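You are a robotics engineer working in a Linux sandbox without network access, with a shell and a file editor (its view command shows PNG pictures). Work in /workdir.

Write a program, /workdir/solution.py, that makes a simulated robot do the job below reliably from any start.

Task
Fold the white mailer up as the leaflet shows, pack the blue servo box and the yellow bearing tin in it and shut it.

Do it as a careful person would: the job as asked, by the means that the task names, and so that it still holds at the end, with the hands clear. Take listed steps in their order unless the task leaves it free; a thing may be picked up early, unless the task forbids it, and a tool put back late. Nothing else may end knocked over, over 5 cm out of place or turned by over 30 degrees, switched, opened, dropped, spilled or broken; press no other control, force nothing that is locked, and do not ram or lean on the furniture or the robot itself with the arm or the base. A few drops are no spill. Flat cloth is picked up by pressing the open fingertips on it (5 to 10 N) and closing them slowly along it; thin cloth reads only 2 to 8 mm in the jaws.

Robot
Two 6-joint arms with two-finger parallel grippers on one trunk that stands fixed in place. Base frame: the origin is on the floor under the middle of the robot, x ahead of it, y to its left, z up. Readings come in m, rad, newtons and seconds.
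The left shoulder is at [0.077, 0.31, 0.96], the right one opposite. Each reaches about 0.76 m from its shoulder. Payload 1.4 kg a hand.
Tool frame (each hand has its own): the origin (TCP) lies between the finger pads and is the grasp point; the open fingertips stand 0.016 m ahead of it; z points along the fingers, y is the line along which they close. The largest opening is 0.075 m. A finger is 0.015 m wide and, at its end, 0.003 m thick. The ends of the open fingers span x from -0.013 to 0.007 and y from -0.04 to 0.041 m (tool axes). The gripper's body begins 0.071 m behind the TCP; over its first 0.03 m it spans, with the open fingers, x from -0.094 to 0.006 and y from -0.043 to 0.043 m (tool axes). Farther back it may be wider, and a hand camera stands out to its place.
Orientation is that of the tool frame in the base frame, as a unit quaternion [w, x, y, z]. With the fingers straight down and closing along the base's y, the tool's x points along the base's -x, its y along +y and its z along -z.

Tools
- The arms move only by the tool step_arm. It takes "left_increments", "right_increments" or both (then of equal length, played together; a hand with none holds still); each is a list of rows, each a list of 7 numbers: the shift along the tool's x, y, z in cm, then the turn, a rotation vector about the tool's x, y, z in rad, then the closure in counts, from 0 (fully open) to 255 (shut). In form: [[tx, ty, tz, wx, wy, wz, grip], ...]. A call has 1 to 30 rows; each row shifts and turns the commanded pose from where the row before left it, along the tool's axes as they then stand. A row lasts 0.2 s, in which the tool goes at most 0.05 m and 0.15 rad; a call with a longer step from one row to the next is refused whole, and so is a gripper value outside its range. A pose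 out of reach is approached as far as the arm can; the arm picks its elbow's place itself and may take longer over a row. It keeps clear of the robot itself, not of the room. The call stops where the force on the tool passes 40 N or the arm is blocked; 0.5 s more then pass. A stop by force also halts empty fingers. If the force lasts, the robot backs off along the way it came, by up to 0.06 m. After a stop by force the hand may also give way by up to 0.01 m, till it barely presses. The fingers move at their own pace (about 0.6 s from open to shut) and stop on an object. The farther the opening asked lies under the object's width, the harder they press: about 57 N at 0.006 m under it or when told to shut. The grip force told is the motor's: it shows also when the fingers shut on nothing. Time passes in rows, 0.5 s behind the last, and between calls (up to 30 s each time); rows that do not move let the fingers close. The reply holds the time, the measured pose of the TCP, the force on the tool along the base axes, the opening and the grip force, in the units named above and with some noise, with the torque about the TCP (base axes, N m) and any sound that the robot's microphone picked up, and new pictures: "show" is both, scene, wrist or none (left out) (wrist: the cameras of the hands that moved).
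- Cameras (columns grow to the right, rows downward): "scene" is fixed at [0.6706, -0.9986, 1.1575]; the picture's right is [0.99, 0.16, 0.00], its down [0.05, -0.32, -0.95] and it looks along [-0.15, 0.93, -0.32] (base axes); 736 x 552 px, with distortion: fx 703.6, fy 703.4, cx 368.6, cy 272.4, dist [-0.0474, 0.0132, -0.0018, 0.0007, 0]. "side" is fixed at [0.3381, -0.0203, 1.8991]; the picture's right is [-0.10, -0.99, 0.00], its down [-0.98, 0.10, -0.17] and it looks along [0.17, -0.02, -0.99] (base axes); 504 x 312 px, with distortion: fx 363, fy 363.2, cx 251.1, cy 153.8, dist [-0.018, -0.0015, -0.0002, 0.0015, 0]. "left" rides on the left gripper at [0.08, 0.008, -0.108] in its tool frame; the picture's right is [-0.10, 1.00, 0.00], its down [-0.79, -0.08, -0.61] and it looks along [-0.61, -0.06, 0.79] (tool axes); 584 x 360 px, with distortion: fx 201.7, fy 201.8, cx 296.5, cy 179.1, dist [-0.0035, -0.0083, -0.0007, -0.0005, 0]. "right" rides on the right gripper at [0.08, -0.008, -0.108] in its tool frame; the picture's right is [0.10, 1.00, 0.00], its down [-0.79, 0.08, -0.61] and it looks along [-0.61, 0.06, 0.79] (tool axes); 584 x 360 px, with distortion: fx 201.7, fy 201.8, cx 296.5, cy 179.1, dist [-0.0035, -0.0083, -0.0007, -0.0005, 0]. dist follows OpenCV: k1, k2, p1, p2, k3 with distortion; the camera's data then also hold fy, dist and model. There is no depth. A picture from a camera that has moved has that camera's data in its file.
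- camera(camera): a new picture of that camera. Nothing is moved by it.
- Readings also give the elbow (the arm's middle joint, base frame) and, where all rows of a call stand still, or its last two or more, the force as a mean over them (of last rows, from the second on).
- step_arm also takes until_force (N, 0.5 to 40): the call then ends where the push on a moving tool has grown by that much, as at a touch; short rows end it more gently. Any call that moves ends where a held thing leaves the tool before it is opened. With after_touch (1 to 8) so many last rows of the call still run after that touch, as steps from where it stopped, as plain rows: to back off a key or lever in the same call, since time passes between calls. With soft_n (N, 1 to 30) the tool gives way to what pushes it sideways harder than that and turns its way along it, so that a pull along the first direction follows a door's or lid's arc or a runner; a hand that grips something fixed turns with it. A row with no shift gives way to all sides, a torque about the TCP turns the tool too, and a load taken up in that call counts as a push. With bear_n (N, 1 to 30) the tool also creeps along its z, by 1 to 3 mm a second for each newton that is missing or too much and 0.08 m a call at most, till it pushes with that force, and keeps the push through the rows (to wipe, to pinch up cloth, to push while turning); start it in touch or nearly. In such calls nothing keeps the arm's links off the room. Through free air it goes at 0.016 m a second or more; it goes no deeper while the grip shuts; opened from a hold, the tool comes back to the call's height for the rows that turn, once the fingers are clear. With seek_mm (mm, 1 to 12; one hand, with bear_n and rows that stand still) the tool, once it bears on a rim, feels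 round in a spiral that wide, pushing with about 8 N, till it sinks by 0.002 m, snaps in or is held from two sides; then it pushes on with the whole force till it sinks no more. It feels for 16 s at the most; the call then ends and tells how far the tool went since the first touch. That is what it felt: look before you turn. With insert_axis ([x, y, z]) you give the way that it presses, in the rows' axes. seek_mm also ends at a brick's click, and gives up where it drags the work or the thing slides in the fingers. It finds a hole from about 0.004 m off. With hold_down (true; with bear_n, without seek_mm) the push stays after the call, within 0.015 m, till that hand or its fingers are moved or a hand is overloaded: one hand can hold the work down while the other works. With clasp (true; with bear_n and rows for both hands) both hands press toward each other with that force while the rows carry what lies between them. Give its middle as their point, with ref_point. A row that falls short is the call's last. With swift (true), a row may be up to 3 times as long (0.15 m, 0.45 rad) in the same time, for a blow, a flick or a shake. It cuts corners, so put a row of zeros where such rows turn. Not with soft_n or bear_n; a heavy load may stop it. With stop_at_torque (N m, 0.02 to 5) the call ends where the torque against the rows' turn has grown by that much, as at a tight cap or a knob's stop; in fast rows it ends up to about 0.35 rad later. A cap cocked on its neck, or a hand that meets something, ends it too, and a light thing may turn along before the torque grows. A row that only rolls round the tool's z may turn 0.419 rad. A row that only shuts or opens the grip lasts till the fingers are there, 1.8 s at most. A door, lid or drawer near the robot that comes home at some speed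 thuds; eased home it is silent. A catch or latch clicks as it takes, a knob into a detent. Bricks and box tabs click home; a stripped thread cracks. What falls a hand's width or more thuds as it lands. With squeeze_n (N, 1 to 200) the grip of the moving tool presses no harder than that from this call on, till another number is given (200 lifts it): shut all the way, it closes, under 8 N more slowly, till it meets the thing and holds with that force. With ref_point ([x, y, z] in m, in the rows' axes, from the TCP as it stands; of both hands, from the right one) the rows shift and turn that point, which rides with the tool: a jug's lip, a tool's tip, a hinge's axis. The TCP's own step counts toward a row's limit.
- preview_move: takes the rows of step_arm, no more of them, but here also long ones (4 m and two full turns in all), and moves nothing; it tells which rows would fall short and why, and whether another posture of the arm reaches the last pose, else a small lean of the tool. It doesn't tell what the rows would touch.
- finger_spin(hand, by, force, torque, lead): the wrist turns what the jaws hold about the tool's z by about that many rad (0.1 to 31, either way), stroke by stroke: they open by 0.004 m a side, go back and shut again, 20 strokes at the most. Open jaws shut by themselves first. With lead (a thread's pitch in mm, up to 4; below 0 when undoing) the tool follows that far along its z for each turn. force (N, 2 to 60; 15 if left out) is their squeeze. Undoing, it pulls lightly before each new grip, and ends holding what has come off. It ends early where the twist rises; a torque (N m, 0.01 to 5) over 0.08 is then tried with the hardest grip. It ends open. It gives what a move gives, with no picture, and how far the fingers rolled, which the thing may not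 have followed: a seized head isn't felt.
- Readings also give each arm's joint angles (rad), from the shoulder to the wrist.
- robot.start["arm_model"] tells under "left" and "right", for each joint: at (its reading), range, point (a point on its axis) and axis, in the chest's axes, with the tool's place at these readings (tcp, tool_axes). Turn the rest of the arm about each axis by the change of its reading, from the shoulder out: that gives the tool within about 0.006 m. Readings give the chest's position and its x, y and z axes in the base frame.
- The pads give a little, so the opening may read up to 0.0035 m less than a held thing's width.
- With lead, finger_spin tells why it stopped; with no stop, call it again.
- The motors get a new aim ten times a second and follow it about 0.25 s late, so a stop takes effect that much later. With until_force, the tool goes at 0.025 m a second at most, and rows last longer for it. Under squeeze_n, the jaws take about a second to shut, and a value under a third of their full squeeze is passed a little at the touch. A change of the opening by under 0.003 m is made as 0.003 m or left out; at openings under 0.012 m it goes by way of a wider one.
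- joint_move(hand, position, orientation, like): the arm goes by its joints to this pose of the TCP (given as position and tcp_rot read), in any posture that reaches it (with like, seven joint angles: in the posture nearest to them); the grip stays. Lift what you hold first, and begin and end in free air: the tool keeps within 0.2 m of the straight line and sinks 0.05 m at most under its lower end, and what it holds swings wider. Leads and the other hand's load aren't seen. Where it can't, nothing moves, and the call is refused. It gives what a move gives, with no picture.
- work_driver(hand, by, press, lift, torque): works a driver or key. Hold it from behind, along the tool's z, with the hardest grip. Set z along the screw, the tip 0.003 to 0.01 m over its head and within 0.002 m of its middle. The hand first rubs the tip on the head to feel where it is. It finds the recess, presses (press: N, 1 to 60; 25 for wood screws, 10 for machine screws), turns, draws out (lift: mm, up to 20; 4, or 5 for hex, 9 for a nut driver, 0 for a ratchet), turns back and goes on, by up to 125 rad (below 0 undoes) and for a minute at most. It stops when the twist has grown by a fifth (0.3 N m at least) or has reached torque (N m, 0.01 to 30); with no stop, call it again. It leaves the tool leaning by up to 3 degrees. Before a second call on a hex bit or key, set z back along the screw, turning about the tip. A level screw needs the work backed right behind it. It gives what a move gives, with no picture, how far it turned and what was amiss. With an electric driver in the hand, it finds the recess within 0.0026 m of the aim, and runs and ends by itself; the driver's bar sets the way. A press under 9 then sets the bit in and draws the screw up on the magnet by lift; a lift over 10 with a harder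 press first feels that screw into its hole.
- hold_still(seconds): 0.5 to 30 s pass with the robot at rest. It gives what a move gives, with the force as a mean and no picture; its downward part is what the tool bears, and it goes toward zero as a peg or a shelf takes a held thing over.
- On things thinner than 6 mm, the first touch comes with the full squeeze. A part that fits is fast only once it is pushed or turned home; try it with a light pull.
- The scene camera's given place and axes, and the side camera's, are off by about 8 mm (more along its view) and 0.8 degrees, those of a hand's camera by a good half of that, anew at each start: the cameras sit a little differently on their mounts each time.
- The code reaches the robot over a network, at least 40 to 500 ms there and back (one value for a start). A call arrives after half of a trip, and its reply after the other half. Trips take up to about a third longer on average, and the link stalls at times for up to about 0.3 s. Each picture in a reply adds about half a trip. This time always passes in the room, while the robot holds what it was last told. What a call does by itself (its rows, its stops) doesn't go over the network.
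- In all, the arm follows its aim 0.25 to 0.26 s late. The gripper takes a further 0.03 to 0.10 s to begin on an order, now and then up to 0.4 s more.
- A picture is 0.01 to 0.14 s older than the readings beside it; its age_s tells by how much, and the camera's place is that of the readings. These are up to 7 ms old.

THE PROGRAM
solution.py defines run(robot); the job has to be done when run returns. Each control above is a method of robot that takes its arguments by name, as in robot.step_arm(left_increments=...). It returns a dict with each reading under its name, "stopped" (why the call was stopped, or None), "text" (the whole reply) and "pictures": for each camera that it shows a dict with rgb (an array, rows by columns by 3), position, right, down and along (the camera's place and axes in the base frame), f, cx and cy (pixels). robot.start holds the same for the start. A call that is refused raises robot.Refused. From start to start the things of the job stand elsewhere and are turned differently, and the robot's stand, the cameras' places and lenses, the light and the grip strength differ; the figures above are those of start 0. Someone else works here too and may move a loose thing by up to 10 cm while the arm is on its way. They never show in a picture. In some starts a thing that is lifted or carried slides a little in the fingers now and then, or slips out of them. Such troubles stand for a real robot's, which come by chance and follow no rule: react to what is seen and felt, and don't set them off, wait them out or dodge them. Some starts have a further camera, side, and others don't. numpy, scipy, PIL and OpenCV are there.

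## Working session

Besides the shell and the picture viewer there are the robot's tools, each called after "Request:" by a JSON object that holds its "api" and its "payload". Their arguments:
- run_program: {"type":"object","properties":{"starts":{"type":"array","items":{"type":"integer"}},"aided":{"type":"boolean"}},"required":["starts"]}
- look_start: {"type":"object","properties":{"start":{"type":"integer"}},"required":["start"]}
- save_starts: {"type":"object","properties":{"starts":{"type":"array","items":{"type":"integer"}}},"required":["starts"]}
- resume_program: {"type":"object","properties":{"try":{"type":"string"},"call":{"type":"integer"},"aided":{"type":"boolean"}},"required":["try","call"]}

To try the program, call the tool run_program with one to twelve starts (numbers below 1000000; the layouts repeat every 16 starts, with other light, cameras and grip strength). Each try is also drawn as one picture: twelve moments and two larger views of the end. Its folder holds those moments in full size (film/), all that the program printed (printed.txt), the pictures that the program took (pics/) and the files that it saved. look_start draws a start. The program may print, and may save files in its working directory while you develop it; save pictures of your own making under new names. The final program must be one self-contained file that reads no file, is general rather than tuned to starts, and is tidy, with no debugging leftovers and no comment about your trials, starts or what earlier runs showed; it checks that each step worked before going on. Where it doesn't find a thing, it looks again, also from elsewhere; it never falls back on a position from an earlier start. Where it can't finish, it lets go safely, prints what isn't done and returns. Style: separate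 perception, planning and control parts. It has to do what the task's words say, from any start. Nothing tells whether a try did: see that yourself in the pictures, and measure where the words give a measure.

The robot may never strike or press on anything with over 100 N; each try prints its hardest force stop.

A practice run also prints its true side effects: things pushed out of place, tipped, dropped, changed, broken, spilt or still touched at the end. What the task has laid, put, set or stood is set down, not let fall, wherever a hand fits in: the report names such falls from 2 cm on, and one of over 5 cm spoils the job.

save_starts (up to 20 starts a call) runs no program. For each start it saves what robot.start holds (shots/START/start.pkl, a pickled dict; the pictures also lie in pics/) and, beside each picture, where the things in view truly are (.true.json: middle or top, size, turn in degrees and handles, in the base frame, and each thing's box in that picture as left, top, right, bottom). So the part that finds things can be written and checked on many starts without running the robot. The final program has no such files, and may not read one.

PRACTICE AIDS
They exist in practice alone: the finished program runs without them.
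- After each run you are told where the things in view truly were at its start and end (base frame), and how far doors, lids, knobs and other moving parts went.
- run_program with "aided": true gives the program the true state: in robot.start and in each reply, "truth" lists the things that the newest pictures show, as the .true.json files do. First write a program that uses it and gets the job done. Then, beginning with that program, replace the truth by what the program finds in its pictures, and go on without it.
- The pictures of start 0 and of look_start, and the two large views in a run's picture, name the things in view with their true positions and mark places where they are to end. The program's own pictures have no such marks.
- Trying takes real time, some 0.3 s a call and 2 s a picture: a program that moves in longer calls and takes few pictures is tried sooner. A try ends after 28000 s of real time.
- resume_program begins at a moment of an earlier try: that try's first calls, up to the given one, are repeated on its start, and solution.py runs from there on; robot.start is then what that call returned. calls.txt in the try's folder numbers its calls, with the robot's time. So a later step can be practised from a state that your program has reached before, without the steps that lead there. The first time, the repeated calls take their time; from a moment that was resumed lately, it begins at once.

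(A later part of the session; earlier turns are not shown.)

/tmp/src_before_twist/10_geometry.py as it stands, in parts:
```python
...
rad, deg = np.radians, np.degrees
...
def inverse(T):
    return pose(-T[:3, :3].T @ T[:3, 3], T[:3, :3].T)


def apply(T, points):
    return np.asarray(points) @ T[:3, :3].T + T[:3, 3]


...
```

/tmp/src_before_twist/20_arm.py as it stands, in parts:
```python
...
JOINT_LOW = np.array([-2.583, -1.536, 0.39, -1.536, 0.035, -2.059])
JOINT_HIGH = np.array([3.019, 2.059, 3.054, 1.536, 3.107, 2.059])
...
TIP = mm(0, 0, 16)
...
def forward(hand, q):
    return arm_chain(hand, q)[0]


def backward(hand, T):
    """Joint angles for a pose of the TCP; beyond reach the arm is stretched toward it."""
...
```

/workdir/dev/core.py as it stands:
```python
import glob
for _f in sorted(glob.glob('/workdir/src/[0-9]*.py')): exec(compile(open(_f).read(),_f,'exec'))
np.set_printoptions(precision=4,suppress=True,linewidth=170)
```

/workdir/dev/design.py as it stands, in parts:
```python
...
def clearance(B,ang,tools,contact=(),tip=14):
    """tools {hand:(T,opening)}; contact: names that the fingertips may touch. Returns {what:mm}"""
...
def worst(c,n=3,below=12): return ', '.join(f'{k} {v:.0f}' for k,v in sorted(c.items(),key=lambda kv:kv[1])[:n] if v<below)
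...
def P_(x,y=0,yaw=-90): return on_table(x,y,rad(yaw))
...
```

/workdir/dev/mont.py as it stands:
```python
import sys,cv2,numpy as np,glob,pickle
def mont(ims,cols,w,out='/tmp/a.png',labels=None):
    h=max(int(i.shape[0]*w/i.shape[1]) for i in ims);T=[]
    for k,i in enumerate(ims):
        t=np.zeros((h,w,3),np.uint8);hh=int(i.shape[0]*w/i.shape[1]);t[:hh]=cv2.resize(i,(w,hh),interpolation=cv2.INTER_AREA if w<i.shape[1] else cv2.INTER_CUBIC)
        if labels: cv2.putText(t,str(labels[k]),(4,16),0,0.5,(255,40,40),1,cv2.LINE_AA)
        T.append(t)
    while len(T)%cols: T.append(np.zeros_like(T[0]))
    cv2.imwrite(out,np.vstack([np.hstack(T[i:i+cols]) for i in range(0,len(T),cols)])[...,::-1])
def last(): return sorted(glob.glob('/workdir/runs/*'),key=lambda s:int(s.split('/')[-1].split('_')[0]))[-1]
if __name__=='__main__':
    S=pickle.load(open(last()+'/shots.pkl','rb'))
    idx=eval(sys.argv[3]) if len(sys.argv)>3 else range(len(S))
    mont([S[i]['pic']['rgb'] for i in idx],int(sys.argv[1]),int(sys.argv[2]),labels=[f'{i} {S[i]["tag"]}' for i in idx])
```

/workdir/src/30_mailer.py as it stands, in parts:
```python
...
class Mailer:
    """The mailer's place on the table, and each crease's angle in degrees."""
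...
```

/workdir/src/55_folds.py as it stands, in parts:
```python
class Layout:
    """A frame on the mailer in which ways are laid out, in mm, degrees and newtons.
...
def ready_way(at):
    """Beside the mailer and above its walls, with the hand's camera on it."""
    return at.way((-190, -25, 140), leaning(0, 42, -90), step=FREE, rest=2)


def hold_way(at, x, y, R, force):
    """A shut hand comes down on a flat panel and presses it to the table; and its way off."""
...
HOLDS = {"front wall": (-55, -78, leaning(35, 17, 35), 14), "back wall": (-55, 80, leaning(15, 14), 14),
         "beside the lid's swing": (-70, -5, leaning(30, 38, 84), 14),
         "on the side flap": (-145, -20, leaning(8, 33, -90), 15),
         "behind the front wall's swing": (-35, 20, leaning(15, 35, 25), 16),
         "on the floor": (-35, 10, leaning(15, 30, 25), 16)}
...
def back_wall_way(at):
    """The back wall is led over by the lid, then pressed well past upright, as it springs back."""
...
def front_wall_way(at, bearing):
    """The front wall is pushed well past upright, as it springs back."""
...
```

Request:
{"api": "run_program", "payload": {"starts": [0,2,3,5,8,12], "aided": true}}

```text
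start 0: the program ran to its end; ended at 475 s after 176 calls; force stops 3, the hardest at 40 N; side effects: none; picture: runs/101_start0/film.png
truly, at the start (base frame, m): white mailer middle [0.485, -0.023, 0.741], turned -117.0 degrees; blue servo box middle [0.505, 0.303, 0.75], turned -156.0 degrees; white mailer inside top [0.489, -0.025, 0.743], turned -117.0 degrees; yellow bearing tin middle [0.582, -0.377, 0.748], turned -38.0 degrees; white mailer right inner wall middle [0.398, -0.196, 0.741], turned to 0.0 degrees (shut 90.0, open 0.0); white mailer right wall top middle [0.413, -0.167, 0.741], turned to 0.0 degrees (shut 90.0, open 0.0)
truly, at the end (base frame, m): white mailer middle [0.505, -0.011, 0.741], turned -117.0 degrees; blue servo box middle [0.498, 0.424, 0.75], turned -164.0 degrees; white mailer inside top [0.509, -0.013, 0.743], turned -117.0 degrees; yellow bearing tin middle [0.516, -0.409, 0.748], turned -13.0 degrees; white mailer right inner wall middle [0.419, -0.181, 0.754], turned to 23.2 degrees (shut 90.0, open 0.0); white mailer right lid wing middle [0.528, -0.145, 0.854], turned to 0.1 degrees (shut 90.0, open 0.0); white mailer left front ear middle [0.492, 0.13, 0.762], turned to 0.6 degrees (shut 90.0, open 0.0); white mailer right wall top middle [0.432, -0.155, 0.742], turned to 0.6 degrees (shut 90.0, open 0.0); white mailer right front ear middle [0.383, -0.084, 0.762], turned to 1.2 degrees (shut 90.0, open 0.0); white mailer right outer wall middle [0.447, -0.125, 0.742], turned to 0.1 degrees (shut 90.0, open 0.0); white mailer right back ear middle [0.51, -0.148, 0.768], turned to -8.4 degrees (shut 90.0, open 0.0); white mailer left inner wall middle [0.592, 0.159, 0.753], turned to 22.0 degrees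 (shut 90.0, open 0.0); white mailer left wall top middle [0.578, 0.132, 0.742], turned to 0.5 degrees (shut 90.0, open 0.0); white mailer left outer wall middle [0.563, 0.103, 0.742], turned to 0.0 degrees (shut 90.0, open 0.0); white mailer front wall middle [0.437, 0.024, 0.763], turned to 46.3 degrees (shut 90.0, open 0.0); white mailer left lid wing middle [0.622, 0.051, 0.855], turned to 13.5 degrees (shut 90.0, open 0.0)
truly, parts that move: white mailer right inner wall turns from 90 (shut) to 0 (open) degrees: 0 at the start, -0.1 to 49 on the way, 23.2 at the end; white mailer right wall top turns from 90 (shut) to 0 (open) degrees: 0 at the start, -0.5 to 4 on the way, 0.6 at the end; white mailer right outer wall turns from 90 (shut) to 0 (open) degrees: -0 at the start, -0.1 to 3.5 on the way, 0.1 at the end; white mailer right front ear turns from 90 (shut) to 0 (open) degrees: -0 at the start, -0 to 1.4 on the way, 1.2 at the end; white mailer right back ear turns from 90 (shut) to 0 (open) degrees: 0 at the start, -22.9 to 0.1 on the way, -8.4 at the end; white mailer left front ear turns from 90 (shut) to 0 (open) degrees: -0 at the start, -0 to 0.8 on the way, 0.6 at the end; white mailer right lid wing turns from 90 (shut) to 0 (open) degrees: 0 at the start, 0 to 0.1 on the way, 0.1 at the end; white mailer front wall turns from 90 (shut) to 0 (open) degrees: 0 at the start, -0.1 to 72.6 on the way, 46.3 at the end
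While folding the front wall: stopped in row 12 (left hand): the force on the tool passed its limit at 40 N.
While folding the front wall: stopped in row 23 (left hand): the force on the tool passed its limit at 40 N.
While folding the front wall: stopped in row 9 (right hand): the force on the tool passed its limit at 40 N.

start 2: the program ran to its end; ended at 99 s after 53 calls; force stops 0; side effects: parcel servo is still touched; picture: runs/101_start2/film.png
truly, at the start (base frame, m): white mailer middle [0.41, 0.05, 0.741], turned -77.0 degrees; blue servo box middle [0.467, 0.336, 0.75], turned -33.0 degrees; white mailer inside top [0.414, 0.051, 0.743], turned -77.0 degrees; yellow bearing tin middle [0.488, -0.346, 0.748], turned 44.0 degrees; white mailer right front ear middle [0.354, -0.086, 0.741], turned to -0.0 degrees (shut 90.0, open 0.0); white mailer right outer wall middle [0.438, -0.075, 0.741], turned to -0.0 degrees (shut 90.0, open 0.0); white mailer right wall top middle [0.445, -0.107, 0.741], turned to 0.0 degrees (shut 90.0, open 0.0); white mailer right inner wall middle [0.453, -0.138, 0.741], turned to 0.0 degrees (shut 90.0, open 0.0); white mailer front wall middle [0.326, 0.031, 0.741], turned to 0.0 degrees (shut 90.0, open 0.0); white mailer right back ear middle [0.519, -0.048, 0.741], turned to 0.0 degrees (shut 90.0, open 0.0); white mailer back wall middle [0.494, 0.069, 0.741], turned to -0.0 degrees (shut 90.0, open 0.0); white mailer left front ear middle [0.301, 0.148, 0.741], turned to -0.0 degrees (shut 90.0, open 0.0); white mailer left outer wall middle [0.381, 0.175, 0.741], turned to -0.0 degrees (shut 90.0, open 0.0); white mailer right lid wing middle [0.601, -0.018, 0.741], turned to 0.0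 degrees (shut 90.0, open 0.0); white mailer left inner wall middle [0.367, 0.238, 0.741], turned to 0.0 degrees (shut 90.0, open 0.0); white mailer left wall top middle [0.374, 0.207, 0.741], turned to 0.0 degrees (shut 90.0, open 0.0)
truly, at the end (base frame, m): white mailer middle [0.41, 0.05, 0.741], turned -77.0 degrees; blue servo box middle [0.467, 0.336, 0.75], turned -33.0 degrees; white mailer inside top [0.414, 0.051, 0.743], turned -77.0 degrees; yellow bearing tin middle [0.488, -0.346, 0.748], turned 44.0 degrees; white mailer left inner wall middle [0.367, 0.238, 0.741], turned to 0.0 degrees (shut 90.0, open 0.0); white mailer left back ear middle [0.466, 0.186, 0.741], turned to 0.0 degrees (shut 90.0, open 0.0); white mailer left wall top middle [0.374, 0.207, 0.741], turned to 0.0 degrees (shut 90.0, open 0.0); white mailer left lid wing middle [0.553, 0.194, 0.741], turned to 0.0 degrees (shut 90.0, open 0.0); white mailer left outer wall middle [0.381, 0.175, 0.741], turned to -0.0 degrees (shut 90.0, open 0.0); white mailer left front ear middle [0.301, 0.148, 0.741], turned to -0.0 degrees (shut 90.0, open 0.0); white mailer back wall middle [0.494, 0.069, 0.741], turned to -0.0 degrees (shut 90.0, open 0.0); white mailer lid middle [0.576, 0.088, 0.741], turned to -0.0 degrees (shut 90.0, open 0.0); white mailer tuck flap middle [0.655, 0.106, 0.741], turned to -0.0 degrees (shut 90.0, open 0.0); white mailer front wall middle [0.326, 0.031, 0.741], turned to 0.0 degrees (shut 90.0, open 0.0); white mailer right lid wing middle [0.601, -0.018, 0.741], turned to 0.0 degrees (shut 90.0, open 0.0); white mailer right front ear middle [0.354, -0.086, 0.741], turned to -0.0 degrees (shut 90.0, open 0.0)
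truly, parts that move: white mailer right front ear turns from 90 (shut) to 0 (open) degrees: -0 at the start, -0 to -0 on the way, -0 at the end; white mailer right outer wall turns from 90 (shut) to 0 (open) degrees: -0 at the start, -0 to -0 on the way, -0 at the end; white mailer right wall top turns from 90 (shut) to 0 (open) degrees: 0 at the start, 0 to 0 on the way, 0 at the end; white mailer right inner wall turns from 90 (shut) to 0 (open) degrees: 0 at the start, 0 to 0 on the way, 0 at the end; white mailer front wall turns from 90 (shut) to 0 (open) degrees: 0 at the start, 0 to 0 on the way, 0 at the end; white mailer right back ear turns from 90 (shut) to 0 (open) degrees: 0 at the start, 0 to 0 on the way, 0 at the end; white mailer back wall turns from 90 (shut) to 0 (open) degrees: -0 at the start, -0 to -0 on the way, -0 at the end; white mailer left front ear turns from 90 (shut) to 0 (open) degrees: -0 at the start, -0 to -0 on the way, -0 at the end

start 3: the program ran to its end; ended at 356 s after 144 calls; force stops 0; side effects: none; picture: runs/101_start3/film.png
truly, at the start (base frame, m): white mailer middle [0.394, -0.128, 0.741], turned 23.0 degrees; blue servo box middle [0.42, 0.22, 0.75], turned -29.0 degrees; white mailer inside top [0.393, -0.125, 0.743], turned 23.0 degrees; yellow bearing tin middle [0.482, -0.361, 0.748], turned 75.0 degrees; white mailer left front ear middle [0.318, -0.254, 0.741], turned to -0.0 degrees (shut 90.0, open 0.0); white mailer front wall middle [0.428, -0.207, 0.741], turned to 0.0 degrees (shut 90.0, open 0.0); white mailer left outer wall middle [0.277, -0.179, 0.741], turned to -0.0 degrees (shut 90.0, open 0.0); white mailer left wall top middle [0.247, -0.192, 0.741],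 turned to -0.0 degrees (shut 90.0, open 0.0); white mailer left inner wall middle [0.217, -0.205, 0.741], turned to -0.0 degrees (shut 90.0, open 0.0); white mailer right front ear middle [0.538, -0.159, 0.741], turned to -0.0 degrees (shut 90.0, open 0.0); white mailer left back ear middle [0.251, -0.098, 0.741], turned to 0.0 degrees (shut 90.0, open 0.0); white mailer back wall middle [0.36, -0.049, 0.741], turned to -0.0 degrees (shut 90.0, open 0.0); white mailer right outer wall middle [0.512, -0.078, 0.741], turned to -0.0 degrees (shut 90.0, open 0.0); white mailer right wall top middle [0.542, -0.065, 0.741], turned to 0.0 degrees (shut 90.0, open 0.0); white mailer right back ear middle [0.471, -0.003, 0.741], turned to 0.0 degrees (shut 90.0, open 0.0); white mailer left lid wing middle [0.227, -0.014, 0.741], turned to 0.0 degrees (shut 90.0, open 0.0)
truly, at the end (base frame, m): white mailer middle [0.392, 0.011, 0.742], turned -97.0 degrees; blue servo box middle [0.408, 0.422, 0.75], turned 20.0 degrees; white mailer inside top [0.396, 0.011, 0.743], turned -97.0 degrees; yellow bearing tin middle [0.494, -0.409, 0.748], turned 123.0 degrees; white mailer left front ear middle [0.326, 0.14, 0.756], turned to -0.0 degrees (shut 90.0, open 0.0); white mailer right lid wing middle [0.444, -0.105, 0.856], turned to 0.3 degrees (shut 90.0, open 0.0); white mailer right inner wall middle [0.368, -0.179, 0.751], turned to 17.9 degrees (shut 90.0, open 0.0); white mailer left inner wall middle [0.415, 0.2, 0.754], turned to 24.5 degrees (shut 90.0, open 0.0); white mailer right wall top middle [0.372, -0.148, 0.742], turned to 1.0 degrees (shut 90.0, open 0.0); white mailer left wall top middle [0.411, 0.171, 0.742], turned to 0.3 degrees (shut 90.0, open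 0.0); white mailer left outer wall middle [0.407, 0.138, 0.742], turned to 0.0 degrees (shut 90.0, open 0.0); white mailer right outer wall middle [0.376, -0.116, 0.742], turned to -0.0 degrees (shut 90.0, open 0.0); white mailer right front ear middle [0.297, -0.098, 0.756], turned to 0.2 degrees (shut 90.0, open 0.0); white mailer right back ear middle [0.439, -0.115, 0.769], turned to -7.1 degrees (shut 90.0, open 0.0); white mailer left lid wing middle [0.466, 0.111, 0.856], turned to 14.2 degrees (shut 90.0, open 0.0); white mailer left back ear middle [0.468, 0.122, 0.769], turned to -7.1 degrees (shut 90.0, open 0.0)
truly, parts that move: white mailer left front ear turns from 90 (shut) to 0 (open) degrees: -0 at the start, -0 to -0 on the way, -0 at the end; white mailer front wall turns from 90 (shut) to 0 (open) degrees: 0 at the start, -0.1 to 30.8 on the way, 30.5 at the end; white mailer left outer wall turns from 90 (shut) to 0 (open) degrees: -0 at the start, -0.2 to 7.1 on the way, 0 at the end; white mailer left wall top turns from 90 (shut) to 0 (open) degrees: -0 at the start, -0 to 5 on the way, 0.3 at the end; white mailer left inner wall turns from 90 (shut) to 0 (open) degrees: -0 at the start, -0.1 to 51.4 on the way, 24.5 at the end; white mailer right front ear turns from 90 (shut) to 0 (open) degrees: -0 at the start, -0 to 0.2 on the way, 0.2 at the end; white mailer left back ear turns from 90 (shut) to 0 (open) degrees: 0 at the start, -22.3 to 0.1 on the way, -7.1 at the end; white mailer back wall turns from 90 (shut) to 0 (open) degrees: -0 at the start, -0 to 146.4 on the way, 84.4 at the end

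start 5: the program ran to its end; ended at 574 s after 233 calls; force stops 2, the hardest at 40 N; side effects: none; picture: runs/101_start5/film.png
truly, at the start (base frame, m): white mailer middle [0.458, -0.053, 0.741], turned -25.0 degrees; blue servo box middle [0.44, 0.354, 0.75], turned 57.0 degrees; white mailer inside top [0.46, -0.05, 0.743], turned -25.0 degrees; yellow bearing tin middle [0.436, -0.272, 0.748], turned -144.0 degrees; white mailer left inner wall middle [0.283, 0.028, 0.741], turned to 0.0 degrees (shut 90.0, open 0.0); white mailer left wall top middle [0.312, 0.014, 0.741], turned to 0.0 degrees (shut 90.0, open 0.0); white mailer left outer wall middle [0.342, 0.0, 0.741], turned to -0.0 degrees (shut 90.0, open 0.0); white mailer left back ear middle [0.385, 0.074, 0.741], turned to 0.0 degrees (shut 90.0, open 0.0); white mailer left front ear middle [0.314, -0.08, 0.741], turned to -0.0 degrees (shut 90.0, open 0.0); white mailer left lid wing middle [0.431, 0.148, 0.741], turned to 0.0 degrees (shut 90.0, open 0.0); white mailer back wall middle [0.494, 0.025, 0.741], turned to -0.0 degrees (shut 90.0, open 0.0); white mailer lid middle [0.529, 0.101, 0.741], turned to -0.0 degrees (shut 90.0, open 0.0); white mailer front wall middle [0.422, -0.131, 0.741], turned to 0.0 degrees (shut 90.0, open 0.0); white mailer tuck flap middle [0.563, 0.175, 0.741], turned to -0.0 degrees (shut 90.0, open 0.0); white mailer right back ear middle [0.602, -0.027, 0.741], turned to 0.0 degrees (shut 90.0, open 0.0); white mailer right lid wing middle [0.628, 0.056, 0.741], turned to 0.0 degrees (shut 90.0, open 0.0)
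truly, at the end (base frame, m): white mailer middle [0.486, -0.026, 0.741], turned -121.0 degrees; blue servo box middle [0.442, 0.412, 0.75], turned 17.0 degrees; white mailer inside top [0.489, -0.028, 0.743], turned -121.0 degrees; yellow bearing tin middle [0.436, -0.424, 0.748], turned -94.0 degrees; white mailer right inner wall middle [0.391, -0.187, 0.765], turned to 32.9 degrees (shut 90.0, open 0.0); white mailer right lid wing middle [0.498, -0.16, 0.854], turned to 0.5 degrees (shut 90.0, open 0.0); white mailer right wall top middle [0.404, -0.164, 0.747], turned to 0.7 degrees (shut 90.0, open 0.0); white mailer left front ear middle [0.502, 0.079, 0.775], turned to 80.6 degrees (shut 90.0, open 0.0); white mailer right back ear middle [0.482, -0.163, 0.768], turned to -9.0 degrees (shut 90.0, open 0.0); white mailer right outer wall middle [0.421, -0.136, 0.744], turned to 5.0 degrees (shut 90.0, open 0.0); white mailer right front ear middle [0.366, -0.093, 0.767], turned to -14.5 degrees (shut 90.0, open 0.0); white mailer left inner wall middle [0.583, 0.138, 0.753], turned to 22.3 degrees (shut 90.0, open 0.0); white mailer left wall top middle [0.568, 0.112, 0.742], turned to 0.8 degrees (shut 90.0, open 0.0); white mailer left outer wall middle [0.551, 0.084, 0.741], turned to -0.0 degrees (shut 90.0, open 0.0); white mailer front wall middle [0.431, 0.006, 0.77], turned to 75.9 degrees (shut 90.0, open 0.0); white mailer left lid wing middle [0.605, 0.029, 0.855], turned to 14.0 degrees (shut 90.0, open 0.0)
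truly, parts that move: white mailer left inner wall turns from 90 (shut) to 0 (open) degrees: 0 at the start, -0.2 to 50.8 on the way, 22.3 at the end; white mailer left wall top turns from 90 (shut) to 0 (open) degrees: 0 at the start, -0.2 to 6.4 on the way, 0.8 at the end; white mailer left outer wall turns from 90 (shut) to 0 (open) degrees: -0 at the start, -1.9 to 6.3 on the way, -0 at the end; white mailer left back ear turns from 90 (shut) to 0 (open) degrees: 0 at the start, -25.4 to 0.1 on the way, -9 at the end; white mailer left front ear turns from 90 (shut) to 0 (open) degrees: -0 at the start, -16.2 to 80.6 on the way, 80.6 at the end; white mailer left lid wing turns from 90 (shut) to 0 (open) degrees: 0 at the start, -0.1 to 27.4 on the way, 14 at the end; white mailer back wall turns from 90 (shut) to 0 (open) degrees: -0 at the start, -0.4 to 147.5 on the way, 78.4 at the end; white mailer lid turns from 90 (shut) to 0 (open) degrees: -0 at the start, -0 to 5.6 on the way, 0.4 at the end
While sliding the mailer into reach: the left hand was held back.
While folding the front wall: stopped in row 12 (right hand): the force on the tool passed its limit at 40 N.
While folding the front wall: stopped in row 8 (right hand): the force on the tool passed its limit at 40 N.
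While folding the left ears: the left hand cannot reach its way.
While folding the left ears: the left hand cannot reach its way.
While folding the left ears: the left hand cannot reach its way.

start 8: the program ran to its end; ended at 911 s after 325 calls; force stops 0; side effects: none; picture: runs/101_start8/film.png
truly, at the start (base frame, m): white mailer middle [0.4, -0.18, 0.741], turned -121.0 degrees; blue servo box middle [0.332, 0.249, 0.75], turned 61.0 degrees; white mailer inside top [0.403, -0.182, 0.743], turned -121.0 degrees; yellow bearing tin middle [0.332, -0.467, 0.748], turned 70.0 degrees; white mailer right wall top middle [0.317, -0.318, 0.741], turned to 0.0 degrees (shut 90.0, open 0.0); white mailer right inner wall middle [0.301, -0.345, 0.741], turned to 0.0 degrees (shut 90.0, open 0.0); white mailer right outer wall middle [0.334, -0.29, 0.741], turned to -0.0 degrees (shut 90.0, open 0.0); white mailer right front ear middle [0.266, -0.239, 0.741], turned to -0.0 degrees (shut 90.0, open 0.0); white mailer right back ear middle [0.411, -0.326, 0.741], turned to 0.0 degrees (shut 90.0, open 0.0); white mailer front wall middle [0.326, -0.136, 0.741], turned to 0.0 degrees (shut 90.0, open 0.0); white mailer back wall middle [0.474, -0.224, 0.741], turned to -0.0 degrees (shut 90.0, open 0.0); white mailer right lid wing middle [0.491, -0.361, 0.741], turned to 0.0 degrees (shut 90.0, open 0.0); white mailer lid middle [0.546, -0.267, 0.741], turned to -0.0 degrees (shut 90.0, open 0.0); white mailer left outer wall middle [0.466, -0.07, 0.741], turned to -0.0 degrees (shut 90.0, open 0.0); white mailer left front ear middle [0.389, -0.033, 0.741], turned to -0.0 degrees (shut 90.0, open 0.0); white mailer left back ear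 middle [0.534, -0.121, 0.741], turned to 0.0 degrees (shut 90.0, open 0.0)
truly, at the end (base frame, m): white mailer right wall top middle [0.421, -0.094, 0.801], turned to 88.4 degrees (shut 90.0, open 0.0); white mailer left wall top middle [0.43, 0.097, 0.801], turned to 80.9 degrees (shut 90.0, open 0.0); white mailer right outer wall middle [0.421, -0.097, 0.771], turned to 89.5 degrees (shut 90.0, open 0.0); white mailer left outer wall middle [0.43, 0.1, 0.771], turned to 89.6 degrees (shut 90.0, open 0.0); white mailer left inner wall middle [0.429, 0.093, 0.773], turned to 98.3 degrees (shut 90.0, open 0.0); white mailer right inner wall middle [0.422, -0.09, 0.772], turned to 90.9 degrees (shut 90.0, open 0.0); white mailer right lid wing middle [0.422, -0.081, 0.777], turned to 103.0 degrees (shut 90.0, open 0.0); white mailer lid middle [0.426, 0.001, 0.798], turned to 91.2 degrees (shut 90.0, open 0.0); white mailer front wall middle [0.369, 0.004, 0.771], turned to 89.2 degrees (shut 90.0, open 0.0); mailer leaflet middle [0.775, -0.125, 0.873], turned -87.0 degrees
truly, parts that move: white mailer right wall top turns from 90 (shut) to 0 (open) degrees: 0 at the start, -0.1 to 98.6 on the way, 88.4 at the end; white mailer right inner wall turns from 90 (shut) to 0 (open) degrees: 0 at the start, -0.5 to 110.6 on the way, 90.9 at the end; white mailer right outer wall turns from 90 (shut) to 0 (open) degrees: -0 at the start, -0.1 to 90 on the way, 89.5 at the end; white mailer right front ear turns from 90 (shut) to 0 (open) degrees: -0 at the start, -9.8 to 89.6 on the way, 89.5 at the end; white mailer right back ear turns from 90 (shut) to 0 (open) degrees: 0 at the start, -23.6 to 89.6 on the way, 89.5 at the end; white mailer front wall turns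 from 90 (shut) to 0 (open) degrees: 0 at the start, 0 to 92.4 on the way, 89.2 at the end; white mailer back wall turns from 90 (shut) to 0 (open) degrees: -0 at the start, -0 to 146.8 on the way, 91.2 at the end; white mailer right lid wing turns from 90 (shut) to 0 (open) degrees: 0 at the start, 0 to 172 on the way, 103 at the end
While folding the front wall: the left hand was held back.

start 12: the program ran to its end; ended at 529 s after 185 calls; force stops 1, the hardest at 40 N; side effects: parcel is still touched; picture: runs/101_start12/film.png
truly, at the start (base frame, m): white mailer middle [0.427, 0.054, 0.741], turned -139.0 degrees; blue servo box middle [0.4, 0.32, 0.75], turned 137.0 degrees; white mailer inside top [0.43, 0.051, 0.743], turned -139.0 degrees; yellow bearing tin middle [0.501, -0.326, 0.748], turned 18.0 degrees; white mailer right inner wall middle [0.281, -0.073, 0.741], turned to 0.0 degrees (shut 90.0, open 0.0); white mailer front wall middle [0.371, 0.118, 0.741], turned to 0.0 degrees (shut 90.0, open 0.0); white mailer right wall top middle [0.306, -0.052, 0.741], turned to 0.0 degrees (shut 90.0, open 0.0); white mailer right front ear middle [0.281, 0.039, 0.741], turned to -0.0 degrees (shut 90.0, open 0.0); white mailer right outer wall middle [0.331, -0.03, 0.741], turned to -0.0 degrees (shut 90.0, open 0.0); white mailer right back ear middle [0.392, -0.089, 0.741], turned to 0.0 degrees (shut 90.0, open 0.0); white mailer right lid wing middle [0.457, -0.147, 0.741], turned to 0.0 degrees (shut 90.0, open 0.0); white mailer left front ear middle [0.463, 0.196, 0.741], turned to -0.0 degrees (shut 90.0, open 0.0); white mailer back wall middle [0.484, -0.011, 0.741], turned to -0.0 degrees (shut 90.0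, open 0.0); white mailer left outer wall middle [0.524, 0.137, 0.741], turned to -0.0 degrees (shut 90.0, open 0.0); white mailer lid middle [0.539, -0.075, 0.741], turned to -0.0 degrees (shut 90.0, open 0.0); white mailer left wall top middle [0.549, 0.159, 0.741], turned to 0.0 degrees (shut 90.0, open 0.0)
truly, at the end (base frame, m): white mailer middle [0.414, -0.003, 0.741], turned -104.0 degrees; blue servo box middle [0.4, 0.412, 0.75], turned -161.0 degrees; white mailer inside top [0.418, -0.004, 0.743], turned -104.0 degrees; yellow bearing tin middle [0.496, -0.419, 0.748], turned 61.0 degrees; white mailer back wall middle [0.472, -0.018, 0.771], turned to 83.0 degrees (shut 90.0, open 0.0); white mailer right outer wall middle [0.383, -0.127, 0.742], turned to 0.1 degrees (shut 90.0, open 0.0); white mailer right back ear middle [0.447, -0.135, 0.769], turned to -8.9 degrees (shut 90.0, open 0.0); white mailer front wall middle [0.352, 0.012, 0.77], turned to 76.0 degrees (shut 90.0, open 0.0); white mailer right front ear middle [0.315, -0.1, 0.766], turned to -23.1 degrees (shut 90.0, open 0.0); white mailer right wall top middle [0.375, -0.159, 0.742], turned to 0.7 degrees (shut 90.0, open 0.0); white mailer lid middle [0.482, -0.02, 0.855], turned to 0.2 degrees (shut 90.0, open 0.0); white mailer right lid wing middle [0.456, -0.126, 0.855], turned to 0.3 degrees (shut 90.0, open 0.0); white mailer right inner wall middle [0.368, -0.188, 0.754], turned to 24.9 degrees (shut 90.0, open 0.0); white mailer left lid wing middle [0.503, 0.086, 0.856], turned to 14.2 degrees (shut 90.0, open 0.0); white mailer left inner wall middle [0.46, 0.182, 0.753], turned to 23.5 degrees (shut 90.0, open 0.0); white mailer left front ear middle [0.399, 0.109,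 0.774], turned to 64.4 degrees (shut 90.0, open 0.0)
truly, parts that move: white mailer right inner wall turns from 90 (shut) to 0 (open) degrees: 0 at the start, -0.4 to 51.7 on the way, 24.9 at the end; white mailer front wall turns from 90 (shut) to 0 (open) degrees: 0 at the start, 0 to 95.7 on the way, 76 at the end; white mailer right wall top turns from 90 (shut) to 0 (open) degrees: 0 at the start, 0 to 2.7 on the way, 0.7 at the end; white mailer right front ear turns from 90 (shut) to 0 (open) degrees: -0 at the start, -23.3 to 0.3 on the way, -23.1 at the end; white mailer right outer wall turns from 90 (shut) to 0 (open) degrees: -0 at the start, -0.1 to 3.6 on the way, 0.1 at the end; white mailer right back ear turns from 90 (shut) to 0 (open) degrees: 0 at the start, -23.8 to 0.1 on the way, -8.9 at the end; white mailer right lid wing turns from 90 (shut) to 0 (open) degrees: 0 at the start, 0 to 0.5 on the way, 0.3 at the end; white mailer left front ear turns from 90 (shut) to 0 (open) degrees: -0 at the start, -23.3 to 73.6 on the way, 64.4 at the end
While folding the front wall: stopped in row 10 (right hand): the force on the tool passed its limit at 40 N.
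```

```bash
cd /workdir; dev/sm
```

```text
## 101_start8 survey@46(0) prepare@74(2) score@99(3) tip@120(2) walls@169(5) ears@189(2) sides@232(6) left@251(1) right@266(1) pack@297(2) shut@325(3) 
   END FW=89 BW=91 L=91 TF=88 LFE=90 LBE=90 LLW=103 LOW=90 LWT=81 LIW=98 RFE=90 RBE=90 RLW=103 ROW=90 RWT=88 RIW=91 @425,1,-92 calls 325 real 879 from 19:33:41
## 101_start5 survey@46(0) prepare@87(3) score@136(6) tip@157(2) [#182 row 12 (right hand): 40 N] [#192 row 8 (right hand): 40 N] walls@208(5) 
   <run_path>.Unfinished: folding the left ears 
   END FW=76 BW=78 LFE=81 LBE=-9 LLW=14 LIW=22 RFE=-14 RBE=-9 ROW=5 RIW=33 @486,-26,-121 calls 233 real 471 from 19:34:07
## 101_start12 survey@46(0) prepare@79(2) score@96(2) tip@117(2) [#142 row 10 (right hand): 40 N] walls@158(4) 
   <run_path>.Unfinished: folding the left ears 
   END FW=76 BW=83 LFE=64 LBE=18 LLW=14 LIW=24 RFE=-23 RBE=-9 RIW=25 @414,-3,-104 calls 185 real 427 from 19:34:11
## 101_start0 survey@46(0) prepare@79(2) score@96(2) tip@125(3) [#150 row 12 (left hand): 40 N] [#159 row 23 (left hand): 40 N] [#169 row 9 (right hand): 40 N] 
   <run_path>.Unfinished: folding the front wall 
   END FW=46 BW=78 LBE=-8 LLW=14 LIW=22 RBE=-8 RIW=23 @505,-11,-117 calls 176 real 397 from 19:33:41
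## 101_start3 survey@46(0) prepare@88(3) score@105(2) tip@126(2) [#144 row 8 (left hand): the arm was blocked; the commanded pose is now the measured one] 
   <run_path>.Hindered: stopped in row 8 (left hand): the arm was blocked; the commanded pose is now the measured one 
   END FW=30 BW=84 LBE=-7 LLW=14 LIW=24 RBE=-7 RIW=18 @392,11,-97 calls 144 real 319 from 19:33:41
## 101_start2 survey@46(0) 
   <run_path>.Hindered: the blue servo box is not in the jaws 
   END @410,50,-77 calls 53 real 98 from 19:33:43
```

```bash
cd /workdir; s(){ echo "### $1"; sed 's/  */ /g;s/\[ /[/g' runs/$1/log.txt | awk "/$2/{f=1} f" | grep -v "^ *File\|\^\^\|~~" | cut -c1-140 | head -$3; }; s 101_start2 "== survey" 6; s 101_start3 "== tip" 14; s 101_start0 "== tip" 16;  s 101_start12 "== tip" 26; s 101_start5 "== tip" 28 | tail -20; s 101_start8 "== tip" 22 | tail -14
```

```text
### 101_start2
== survey call 46 t=93
find blue servo box [0.467, 0.336, 0.75] -33.0
 51 pick l[-269 118 46] w75/0 F2 @410,50,-77
find blue servo box [0.467, 0.336, 0.75] -33.0
 53 pick l[-267 116 6] w48/0 F1 @410,50,-77
tion.py", line 1852, in main
### 101_start3
== tip call 126 t=283
 128 hold r[72 -5 6] w0/18 F23 BW=19 @379,12,-90
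 131 lift_lid l[-193 102 84] w0/8 F1 BW=56 LLW=14 @394,8,-98
LOOK 135 lift_lid: BW=56 LLW=14 @394,8,-98
 137 hold r[150 -22 5] w0/18 F19 @394,10,-98
 142 back_wall l[-168 107 107] w0/8 F5 BW=84 LBE=-7 RBE=-7 @392,11,-97
 143 release r[194 -24 135] w0/18 F2 @392,11,-97
 #144 stopped in row 8 (left hand): the arm was blocked; the commanded pose is now the measured one
 in look
 self.hands.move({hand: self.ready(hand) for hand in free})
 try: _move(self,ways,*a,**k)
 raise Hindered((self.reply["stopped"] or "a pose was out of reach").split(" (the readings")[0])
<run_path>.Hindered: stopped in row 8 (left hand): the arm was blocked; the commanded pose is now the measured one

### 101_start0
== tip call 125 t=316
 127 hold r[71 -7 7] w0/15 F21 BW=18 @410,12,-90
 130 lift_lid l[-182 126 83] w0/43 F4 BW=53 LLW=14 @418,10,-94
LOOK 134 lift_lid: BW=53 LLW=14 @418,10,-94
 136 hold r[148 -23 5] w0/15 F17 @419,11,-94
 141 back_wall l[-167 112 113] w0/44 F3 BW=125 LBE=-8 RBE=-8 @416,12,-93
 142 release r[193 -27 140] w0/16 F3 @416,12,-93
LOOK 147 back_wall: BW=125 LBE=-8 RBE=-8 @416,12,-93
 148 hold r[37 14 10] w0/15 F20 BW=85 @417,13,-93
 #150 stopped in row 12 (left hand): the force on the tool passed its limit at 40 N 
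 150 front_wall l[-44 -100 7] w0/44 F1 FW=44 BW=81 @457,3,-101
 151 back_off l[-69 -138 95] w20/0 F2 @467,0,-106
 152 back_off r[46 -74 96] w0/16 F6 @467,0,-106
LOOK 157 back_off: FW=44 BW=80 @467,0,-106
 158 hold r[41 10 8] w0/16 F23 @467,0,-106
 #159 stopped in row 23 (left hand): the force on the tool passed its limit at 40 N 
### 101_start12
== tip call 117 t=306
 119 hold r[70 -4 7] w0/0 F23 BW=19 @375,-1,-89
 122 lift_lid l[-184 122 88] w0/21 F7 BW=53 LLW=14 @385,-3,-94
LOOK 126 lift_lid: BW=53 LLW=14 @385,-3,-94
 128 hold r[145 -23 6] w0/0 F19 @386,-2,-94
 133 back_wall l[-169 108 110] w0/21 F3 BW=85 LBE=-9 RBE=-9 @383,-1,-93
 134 release r[191 -26 138] w0/0 F3 @383,-1,-93
LOOK 139 back_wall: BW=85 LBE=-9 RBE=-9 @383,-1,-93
 140 hold r[34 16 11] w0/0 F22 @383,-1,-93
 #142 stopped in row 10 (right hand): the force on the tool passed its limit at 40 N 
 142 front_wall l[-36 -84 27] w0/21 F3 FW=67 BW=82 @402,-3,-97 tilt 2
 143 back_off l[-64 -115 116] w20/0 F2 FW=52 @413,-4,-104
 144 back_off r[46 -52 100] w0/0 F3 @413,-4,-104
LOOK 149 back_off: FW=51 BW=79 @413,-4,-104
 150 hold r[44 7 9] w0/0 F24 @413,-4,-104
 153 front_wall l[-42 -77 114] w0/34 F2 FW=84 LFE=-23 RFE=-23 @413,-4,-104
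LOOK 157 front_wall: FW=84 LFE=-23 RFE=-23 @413,-4,-104
== walls call 158 t=440
 160 act l[-123 -20 103] w0/33 F3 FW=79 LFE=59 @414,-4,-104
 163 act l[-172 -2 103] w0/34 F2 LFE=65 LBE=20 @414,-4,-104
LOOK 167 fold_ears: FW=78 BW=83 LFE=65 LBE=20 @414,-4,-104
 169 act l[-122 -21 107] w0/33 F1 LFE=59 @414,-4,-104
 172 act l[-171 -1 104] w0/33 F2 FW=76 LFE=68 @414,-3,-104
LOOK 176 fold_ears: LFE=68 @414,-3,-104
 178 act l[-122 -22 109] w0/34 F3 LFE=60 @414,-3,-104
 181 act l[-173 0 103] w0/34 F2 LFE=64 @414,-3,-104
 180 hold r[35 16 11] w0/18 F22 BW=85 @406,-14,-93
 #182 stopped in row 12 (right hand): the force on the tool passed its limit at 40 N 
 182 front_wall l[-41 -99 3] w0/22 F1 FW=50 BW=81 RFE=14 @444,-19,-104
 183 back_off l[-66 -136 89] w20/0 F3 FW=47 @455,-22,-110
 184 back_off r[54 -65 99] w0/18 F5 @455,-22,-110
LOOK 189 back_off: FW=47 BW=81 @455,-22,-110
 190 hold r[43 12 8] w0/18 F27 @455,-22,-110
 #192 stopped in row 8 (right hand): the force on the tool passed its limit at 40 N 
 192 front_wall l[-42 -43 41] w0/0 F2 FW=114 RFE=-3 @464,-26,-112
 193 back_off l[-61 -106 120] w20/0 F2 FW=67 RFE=2 ROW=2 @479,-31,-121
 194 back_off r[50 -48 95] w0/18 F3 BW=79 @481,-29,-121
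LOOK 199 back_off: FW=67 RFE=2 ROW=2 @481,-29,-121
 200 hold r[45 12 9] w0/18 F26 RFE=5 @484,-27,-121
 203 front_wall l[-39 -87 106] w0/0 F3 FW=83 LFE=-16 RFE=-15 @484,-27,-121
LOOK 207 front_wall: FW=83 LFE=-16 RFE=-15 ROW=5 @484,-27,-121
== walls call 208 t=520
 210 act l[-122 -25 91] w0/0 F9 FW=76 LFE=81 @485,-27,-121
 210 act l[-122 -25 91] w0/0 F9 @485,-27,-121
 211 back_off l[-168 -30 176] w20/0 F12 @485,-27,-121
 212 back_off r[43 -33 91] w0/18 F3 ROW=5 @485,-27,-121
 143 hold l[-63 59 119] w2/60 F2 BW=89 LLW=3 @387,1,-94
 144 slide l[-61 61 118] w2/60 F4 @409,-4,-90
 145 release l[-197 -32 139] w0/45 F2 LLW=10 @409,-4,-90
LOOK 150 slide: BW=88 LLW=10 @409,-4,-90
 151 hold r[35 15 11] w0/0 F20 BW=85 @410,-4,-90
 153 front_wall l[-58 -58 10] w0/45 F2 FW=91 BW=82 @418,-3,-95
 154 back_off l[-90 -86 96] w20/0 F3 FW=51 @421,-2,-96
 155 back_off r[41 -33 104] w0/0 F3 @421,-2,-96
LOOK 160 back_off: FW=51 BW=82 @421,-2,-96
 161 hold r[37 16 11] w0/0 F21 @421,-2,-96
 164 front_wall l[-41 -85 109] w0/46 F4 FW=81 LFE=-10 RFE=-10 @421,-2,-96
LOOK 168 front_wall: FW=81 LFE=-10 RFE=-10 @421,-2,-96
== walls call 169 t=454
 171 act l[-121 -26 95] w0/46 F2 FW=75 LFE=80 @421,-2,-96
```

```bash
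cd /workdir/dev; cat > t.py <<'EOF'
from design import *
for B in (P_(.41,0),P_(.385,0,-93)):
  for b in (45,33,27,20):
    m=Mailer(B,{'front wall':25,'back wall':82});L=Layout(m,'left');R=Layout(m,'right')
    h=hold_way(R,*HOLDS["behind the front wall's swing"])[0][-1]
    way=front_wall_way(L,b);out=[]
    for w,a in zip(way[2:12],(20,25,38,55,75,95,115,132,146,147)):
        c=clearance(B,{'front wall':a,'back wall':82,'left inner wall':23,'right inner wall':23},{'left':(w.tool,0),'right':(h.tool,0)},contact=('front wall','floor'))
        out.append(f'{a}: '+worst(c,2,8))
    print(round(B[0,3],3),b,' | '.join(out))
EOF
python3 t.py; python3 mont.py 2>/dev/null | head -3; ls ../runs/101_start3/film | tail -3
```

```text
0.41 45 20: r:tuck flap 2, l:shelf 3 | 25: r:tuck flap 2, l:front wall 5 | 38: r:tuck flap 2, l:front wall 5 | 55: r:tuck flap 2, l:front wall 6 | 75: r:tuck flap 2, r:lid 7 | 95: r:tuck flap 2, r:lid 7 | 115: r:tuck flap 2, r:front wall 3 | 132: r:tuck flap 2, hands 3 | 146: hands -5, r:tuck flap 2 | 147: hands -8, r:tuck flap 2
0.41 33 20: r:tuck flap 2, r:lid 7 | 25: r:tuck flap 2, l:front wall 3 | 38: r:tuck flap 2, l:front wall 4 | 55: r:tuck flap 2, l:front wall 4 | 75: r:tuck flap 2, l:front wall 6 | 95: r:tuck flap 2, r:lid 7 | 115: r:tuck flap 2, r:front wall 3 | 132: r:tuck flap 2, r:lid 7 | 146: r:tuck flap 2, hands 5 | 147: hands 1, r:tuck flap 2
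0.41 27 20: r:tuck flap 2, r:lid 7 | 25: r:tuck flap 2, l:front wall 3 | 38: r:tuck flap 2, l:front wall 3 | 55: r:tuck flap 2, l:front wall 3 | 75: r:tuck flap 2, l:front wall 5 | 95: r:tuck flap 2, r:lid 7 | 115: r:tuck flap 2, r:front wall 3 | 132: r:tuck flap 2, r:lid 7 | 146: r:tuck flap 2, r:front wall 7 | 147: r:tuck flap 2, hands 5
0.41 20 20: r:tuck flap 2, r:lid 7 | 25: r:tuck flap 2, l:front wall 3 | 38: r:tuck flap 2, l:front wall 3 | 55: r:tuck flap 2, l:front wall 3 | 75: r:tuck flap 2, l:front wall 4 | 95: r:tuck flap 2, r:lid 7 | 115: r:tuck flap 2, r:front wall 3 | 132: r:tuck flap 2, r:lid 7 | 146: r:tuck flap 2, r:front wall 7 | 147: r:tuck flap 2, r:front wall 7
0.385 45 20: l:shelf -10, r:tuck flap 7 | 25: l:shelf 2, l:front wall 5 | 38: l:front wall 5, r:tuck flap 7 | 55: l:front wall 6, r:tuck flap 7 | 75: r:tuck flap 7, r:lid 7 | 95: r:tuck flap 7, r:lid 7 | 115: r:front wall 3, r:right front ear 6 | 132: hands 3, r:tuck flap 7 | 146: hands -5, r:front wall 7 | 147: hands -8, r:front wall 7
0.385 33 20: l:shelf 6, r:tuck flap 7 | 25: l:front wall 3, r:tuck flap 7 | 38: l:front wall 4, r:tuck flap 7 | 55: l:front wall 4, r:tuck flap 7 | 75: l:front wall 6, r:tuck flap 7 | 95: r:tuck flap 7, r:lid 7 | 115: r:front wall 3, r:right front ear 6 | 132: r:tuck flap 7, r:lid 7 | 146: hands 5, r:front wall 7 | 147: hands 1, r:front wall 7
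0.385 27 20: r:tuck flap 7, r:lid 7 | 25: l:front wall 3, r:tuck flap 7 | 38: l:front wall 3, r:tuck flap 7 | 55: l:front wall 3, r:tuck flap 7 | 75: l:front wall 5, r:tuck flap 7 | 95: r:tuck flap 7, r:lid 7 | 115: r:front wall 3, r:right front ear 6 | 132: r:tuck flap 7, r:lid 7 | 146: r:front wall 7, r:tuck flap 7 | 147: hands 5, r:front wall 7
0.385 20 20: r:tuck flap 7, r:lid 7 | 25: l:front wall 3, r:tuck flap 7 | 38: l:front wall 3, r:tuck flap 7 | 55: l:front wall 3, r:tuck flap 7 | 75: l:front wall 4, r:tuck flap 7 | 95: r:tuck flap 7, r:lid 7 | 115: r:front wall 3, r:right front ear 6 | 132: r:tuck flap 7, r:lid 7 | 146: r:front wall 7, r:tuck flap 7 | 147: r:front wall 7, r:tuck flap 7
09_250s.png
10_298s.png
11_356s.png
```

View /workdir/runs/101_start3/film.png

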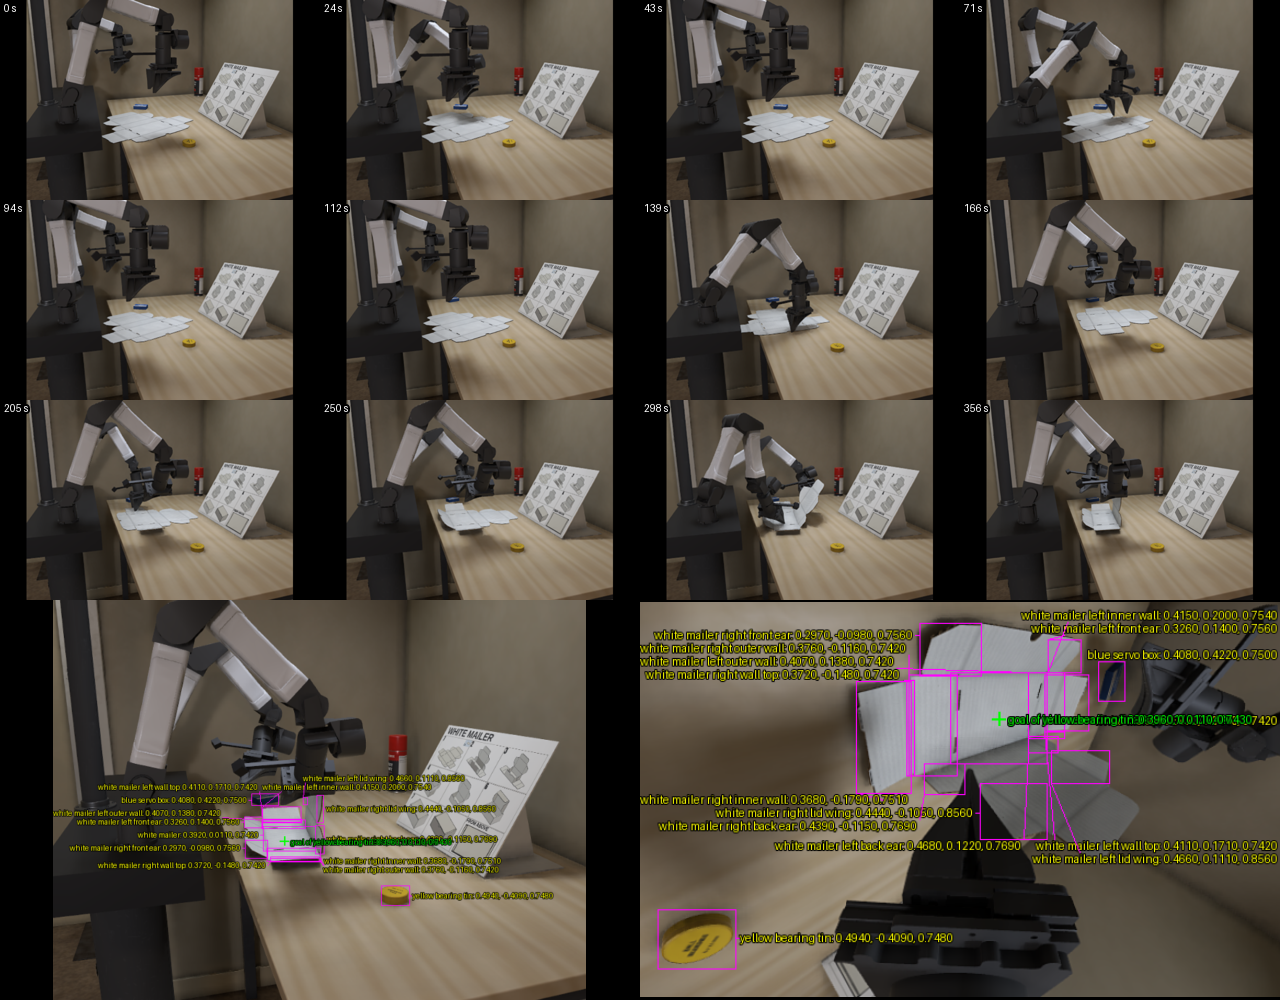

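```bash
cd /workdir; sed -n '142,146p' runs/101_start3/calls.txt | cut -c1-400; cd dev; cat > t.py <<'EOF'
from design import *
import pickle
B=P_(.392,.011,-97)
m=Mailer(B,{'front wall':30,'back wall':84});L=Layout(m,'left')
a=back_wall_way(Layout(Mailer(B,{'back wall':56}),'left'))[-1];b=ready_way(Layout(Mailer(P_(.392,.011,-97)),'left'))
qa,qb=backward('left',a.tool),backward('left',b.tool);print(deg(qa).round(),deg(qb).round(),deg(JOINT_LOW).round(),deg(JOINT_HIGH).round())
for t in np.linspace(0,1,6):
    T=forward('left',qa+t*(qb-qa));print(round(t,1),(apply(inverse(B)@T,TIP)*1000).round(),worst(clearance(B,{'front wall':30,'back wall':84,'left inner wall':23},{'left':(T,0)}),3,30))
EOF
python3 t.py
```

```text
142 349.5 s step_arm
143 352.9 s step_arm
144 356.0 s step_arm
[ -2.  83.  14.  98.  31. -22.] [ -3.  33.  92.  64.  49. -13.] [-148.  -88.   22.  -88.    2. -118.] [173. 118. 175.  88. 178. 118.]
0.0 [-169.   99.  114.] l:reach -29
0.2 [-175.   92.  125.] l:reach -9
0.4 [-181.   76.  135.] l:reach 12
0.6 [-185.   50.  141.] 
0.8 [-188.   16.  143.] 
1.0 [-190.  -25.  140.] 
```

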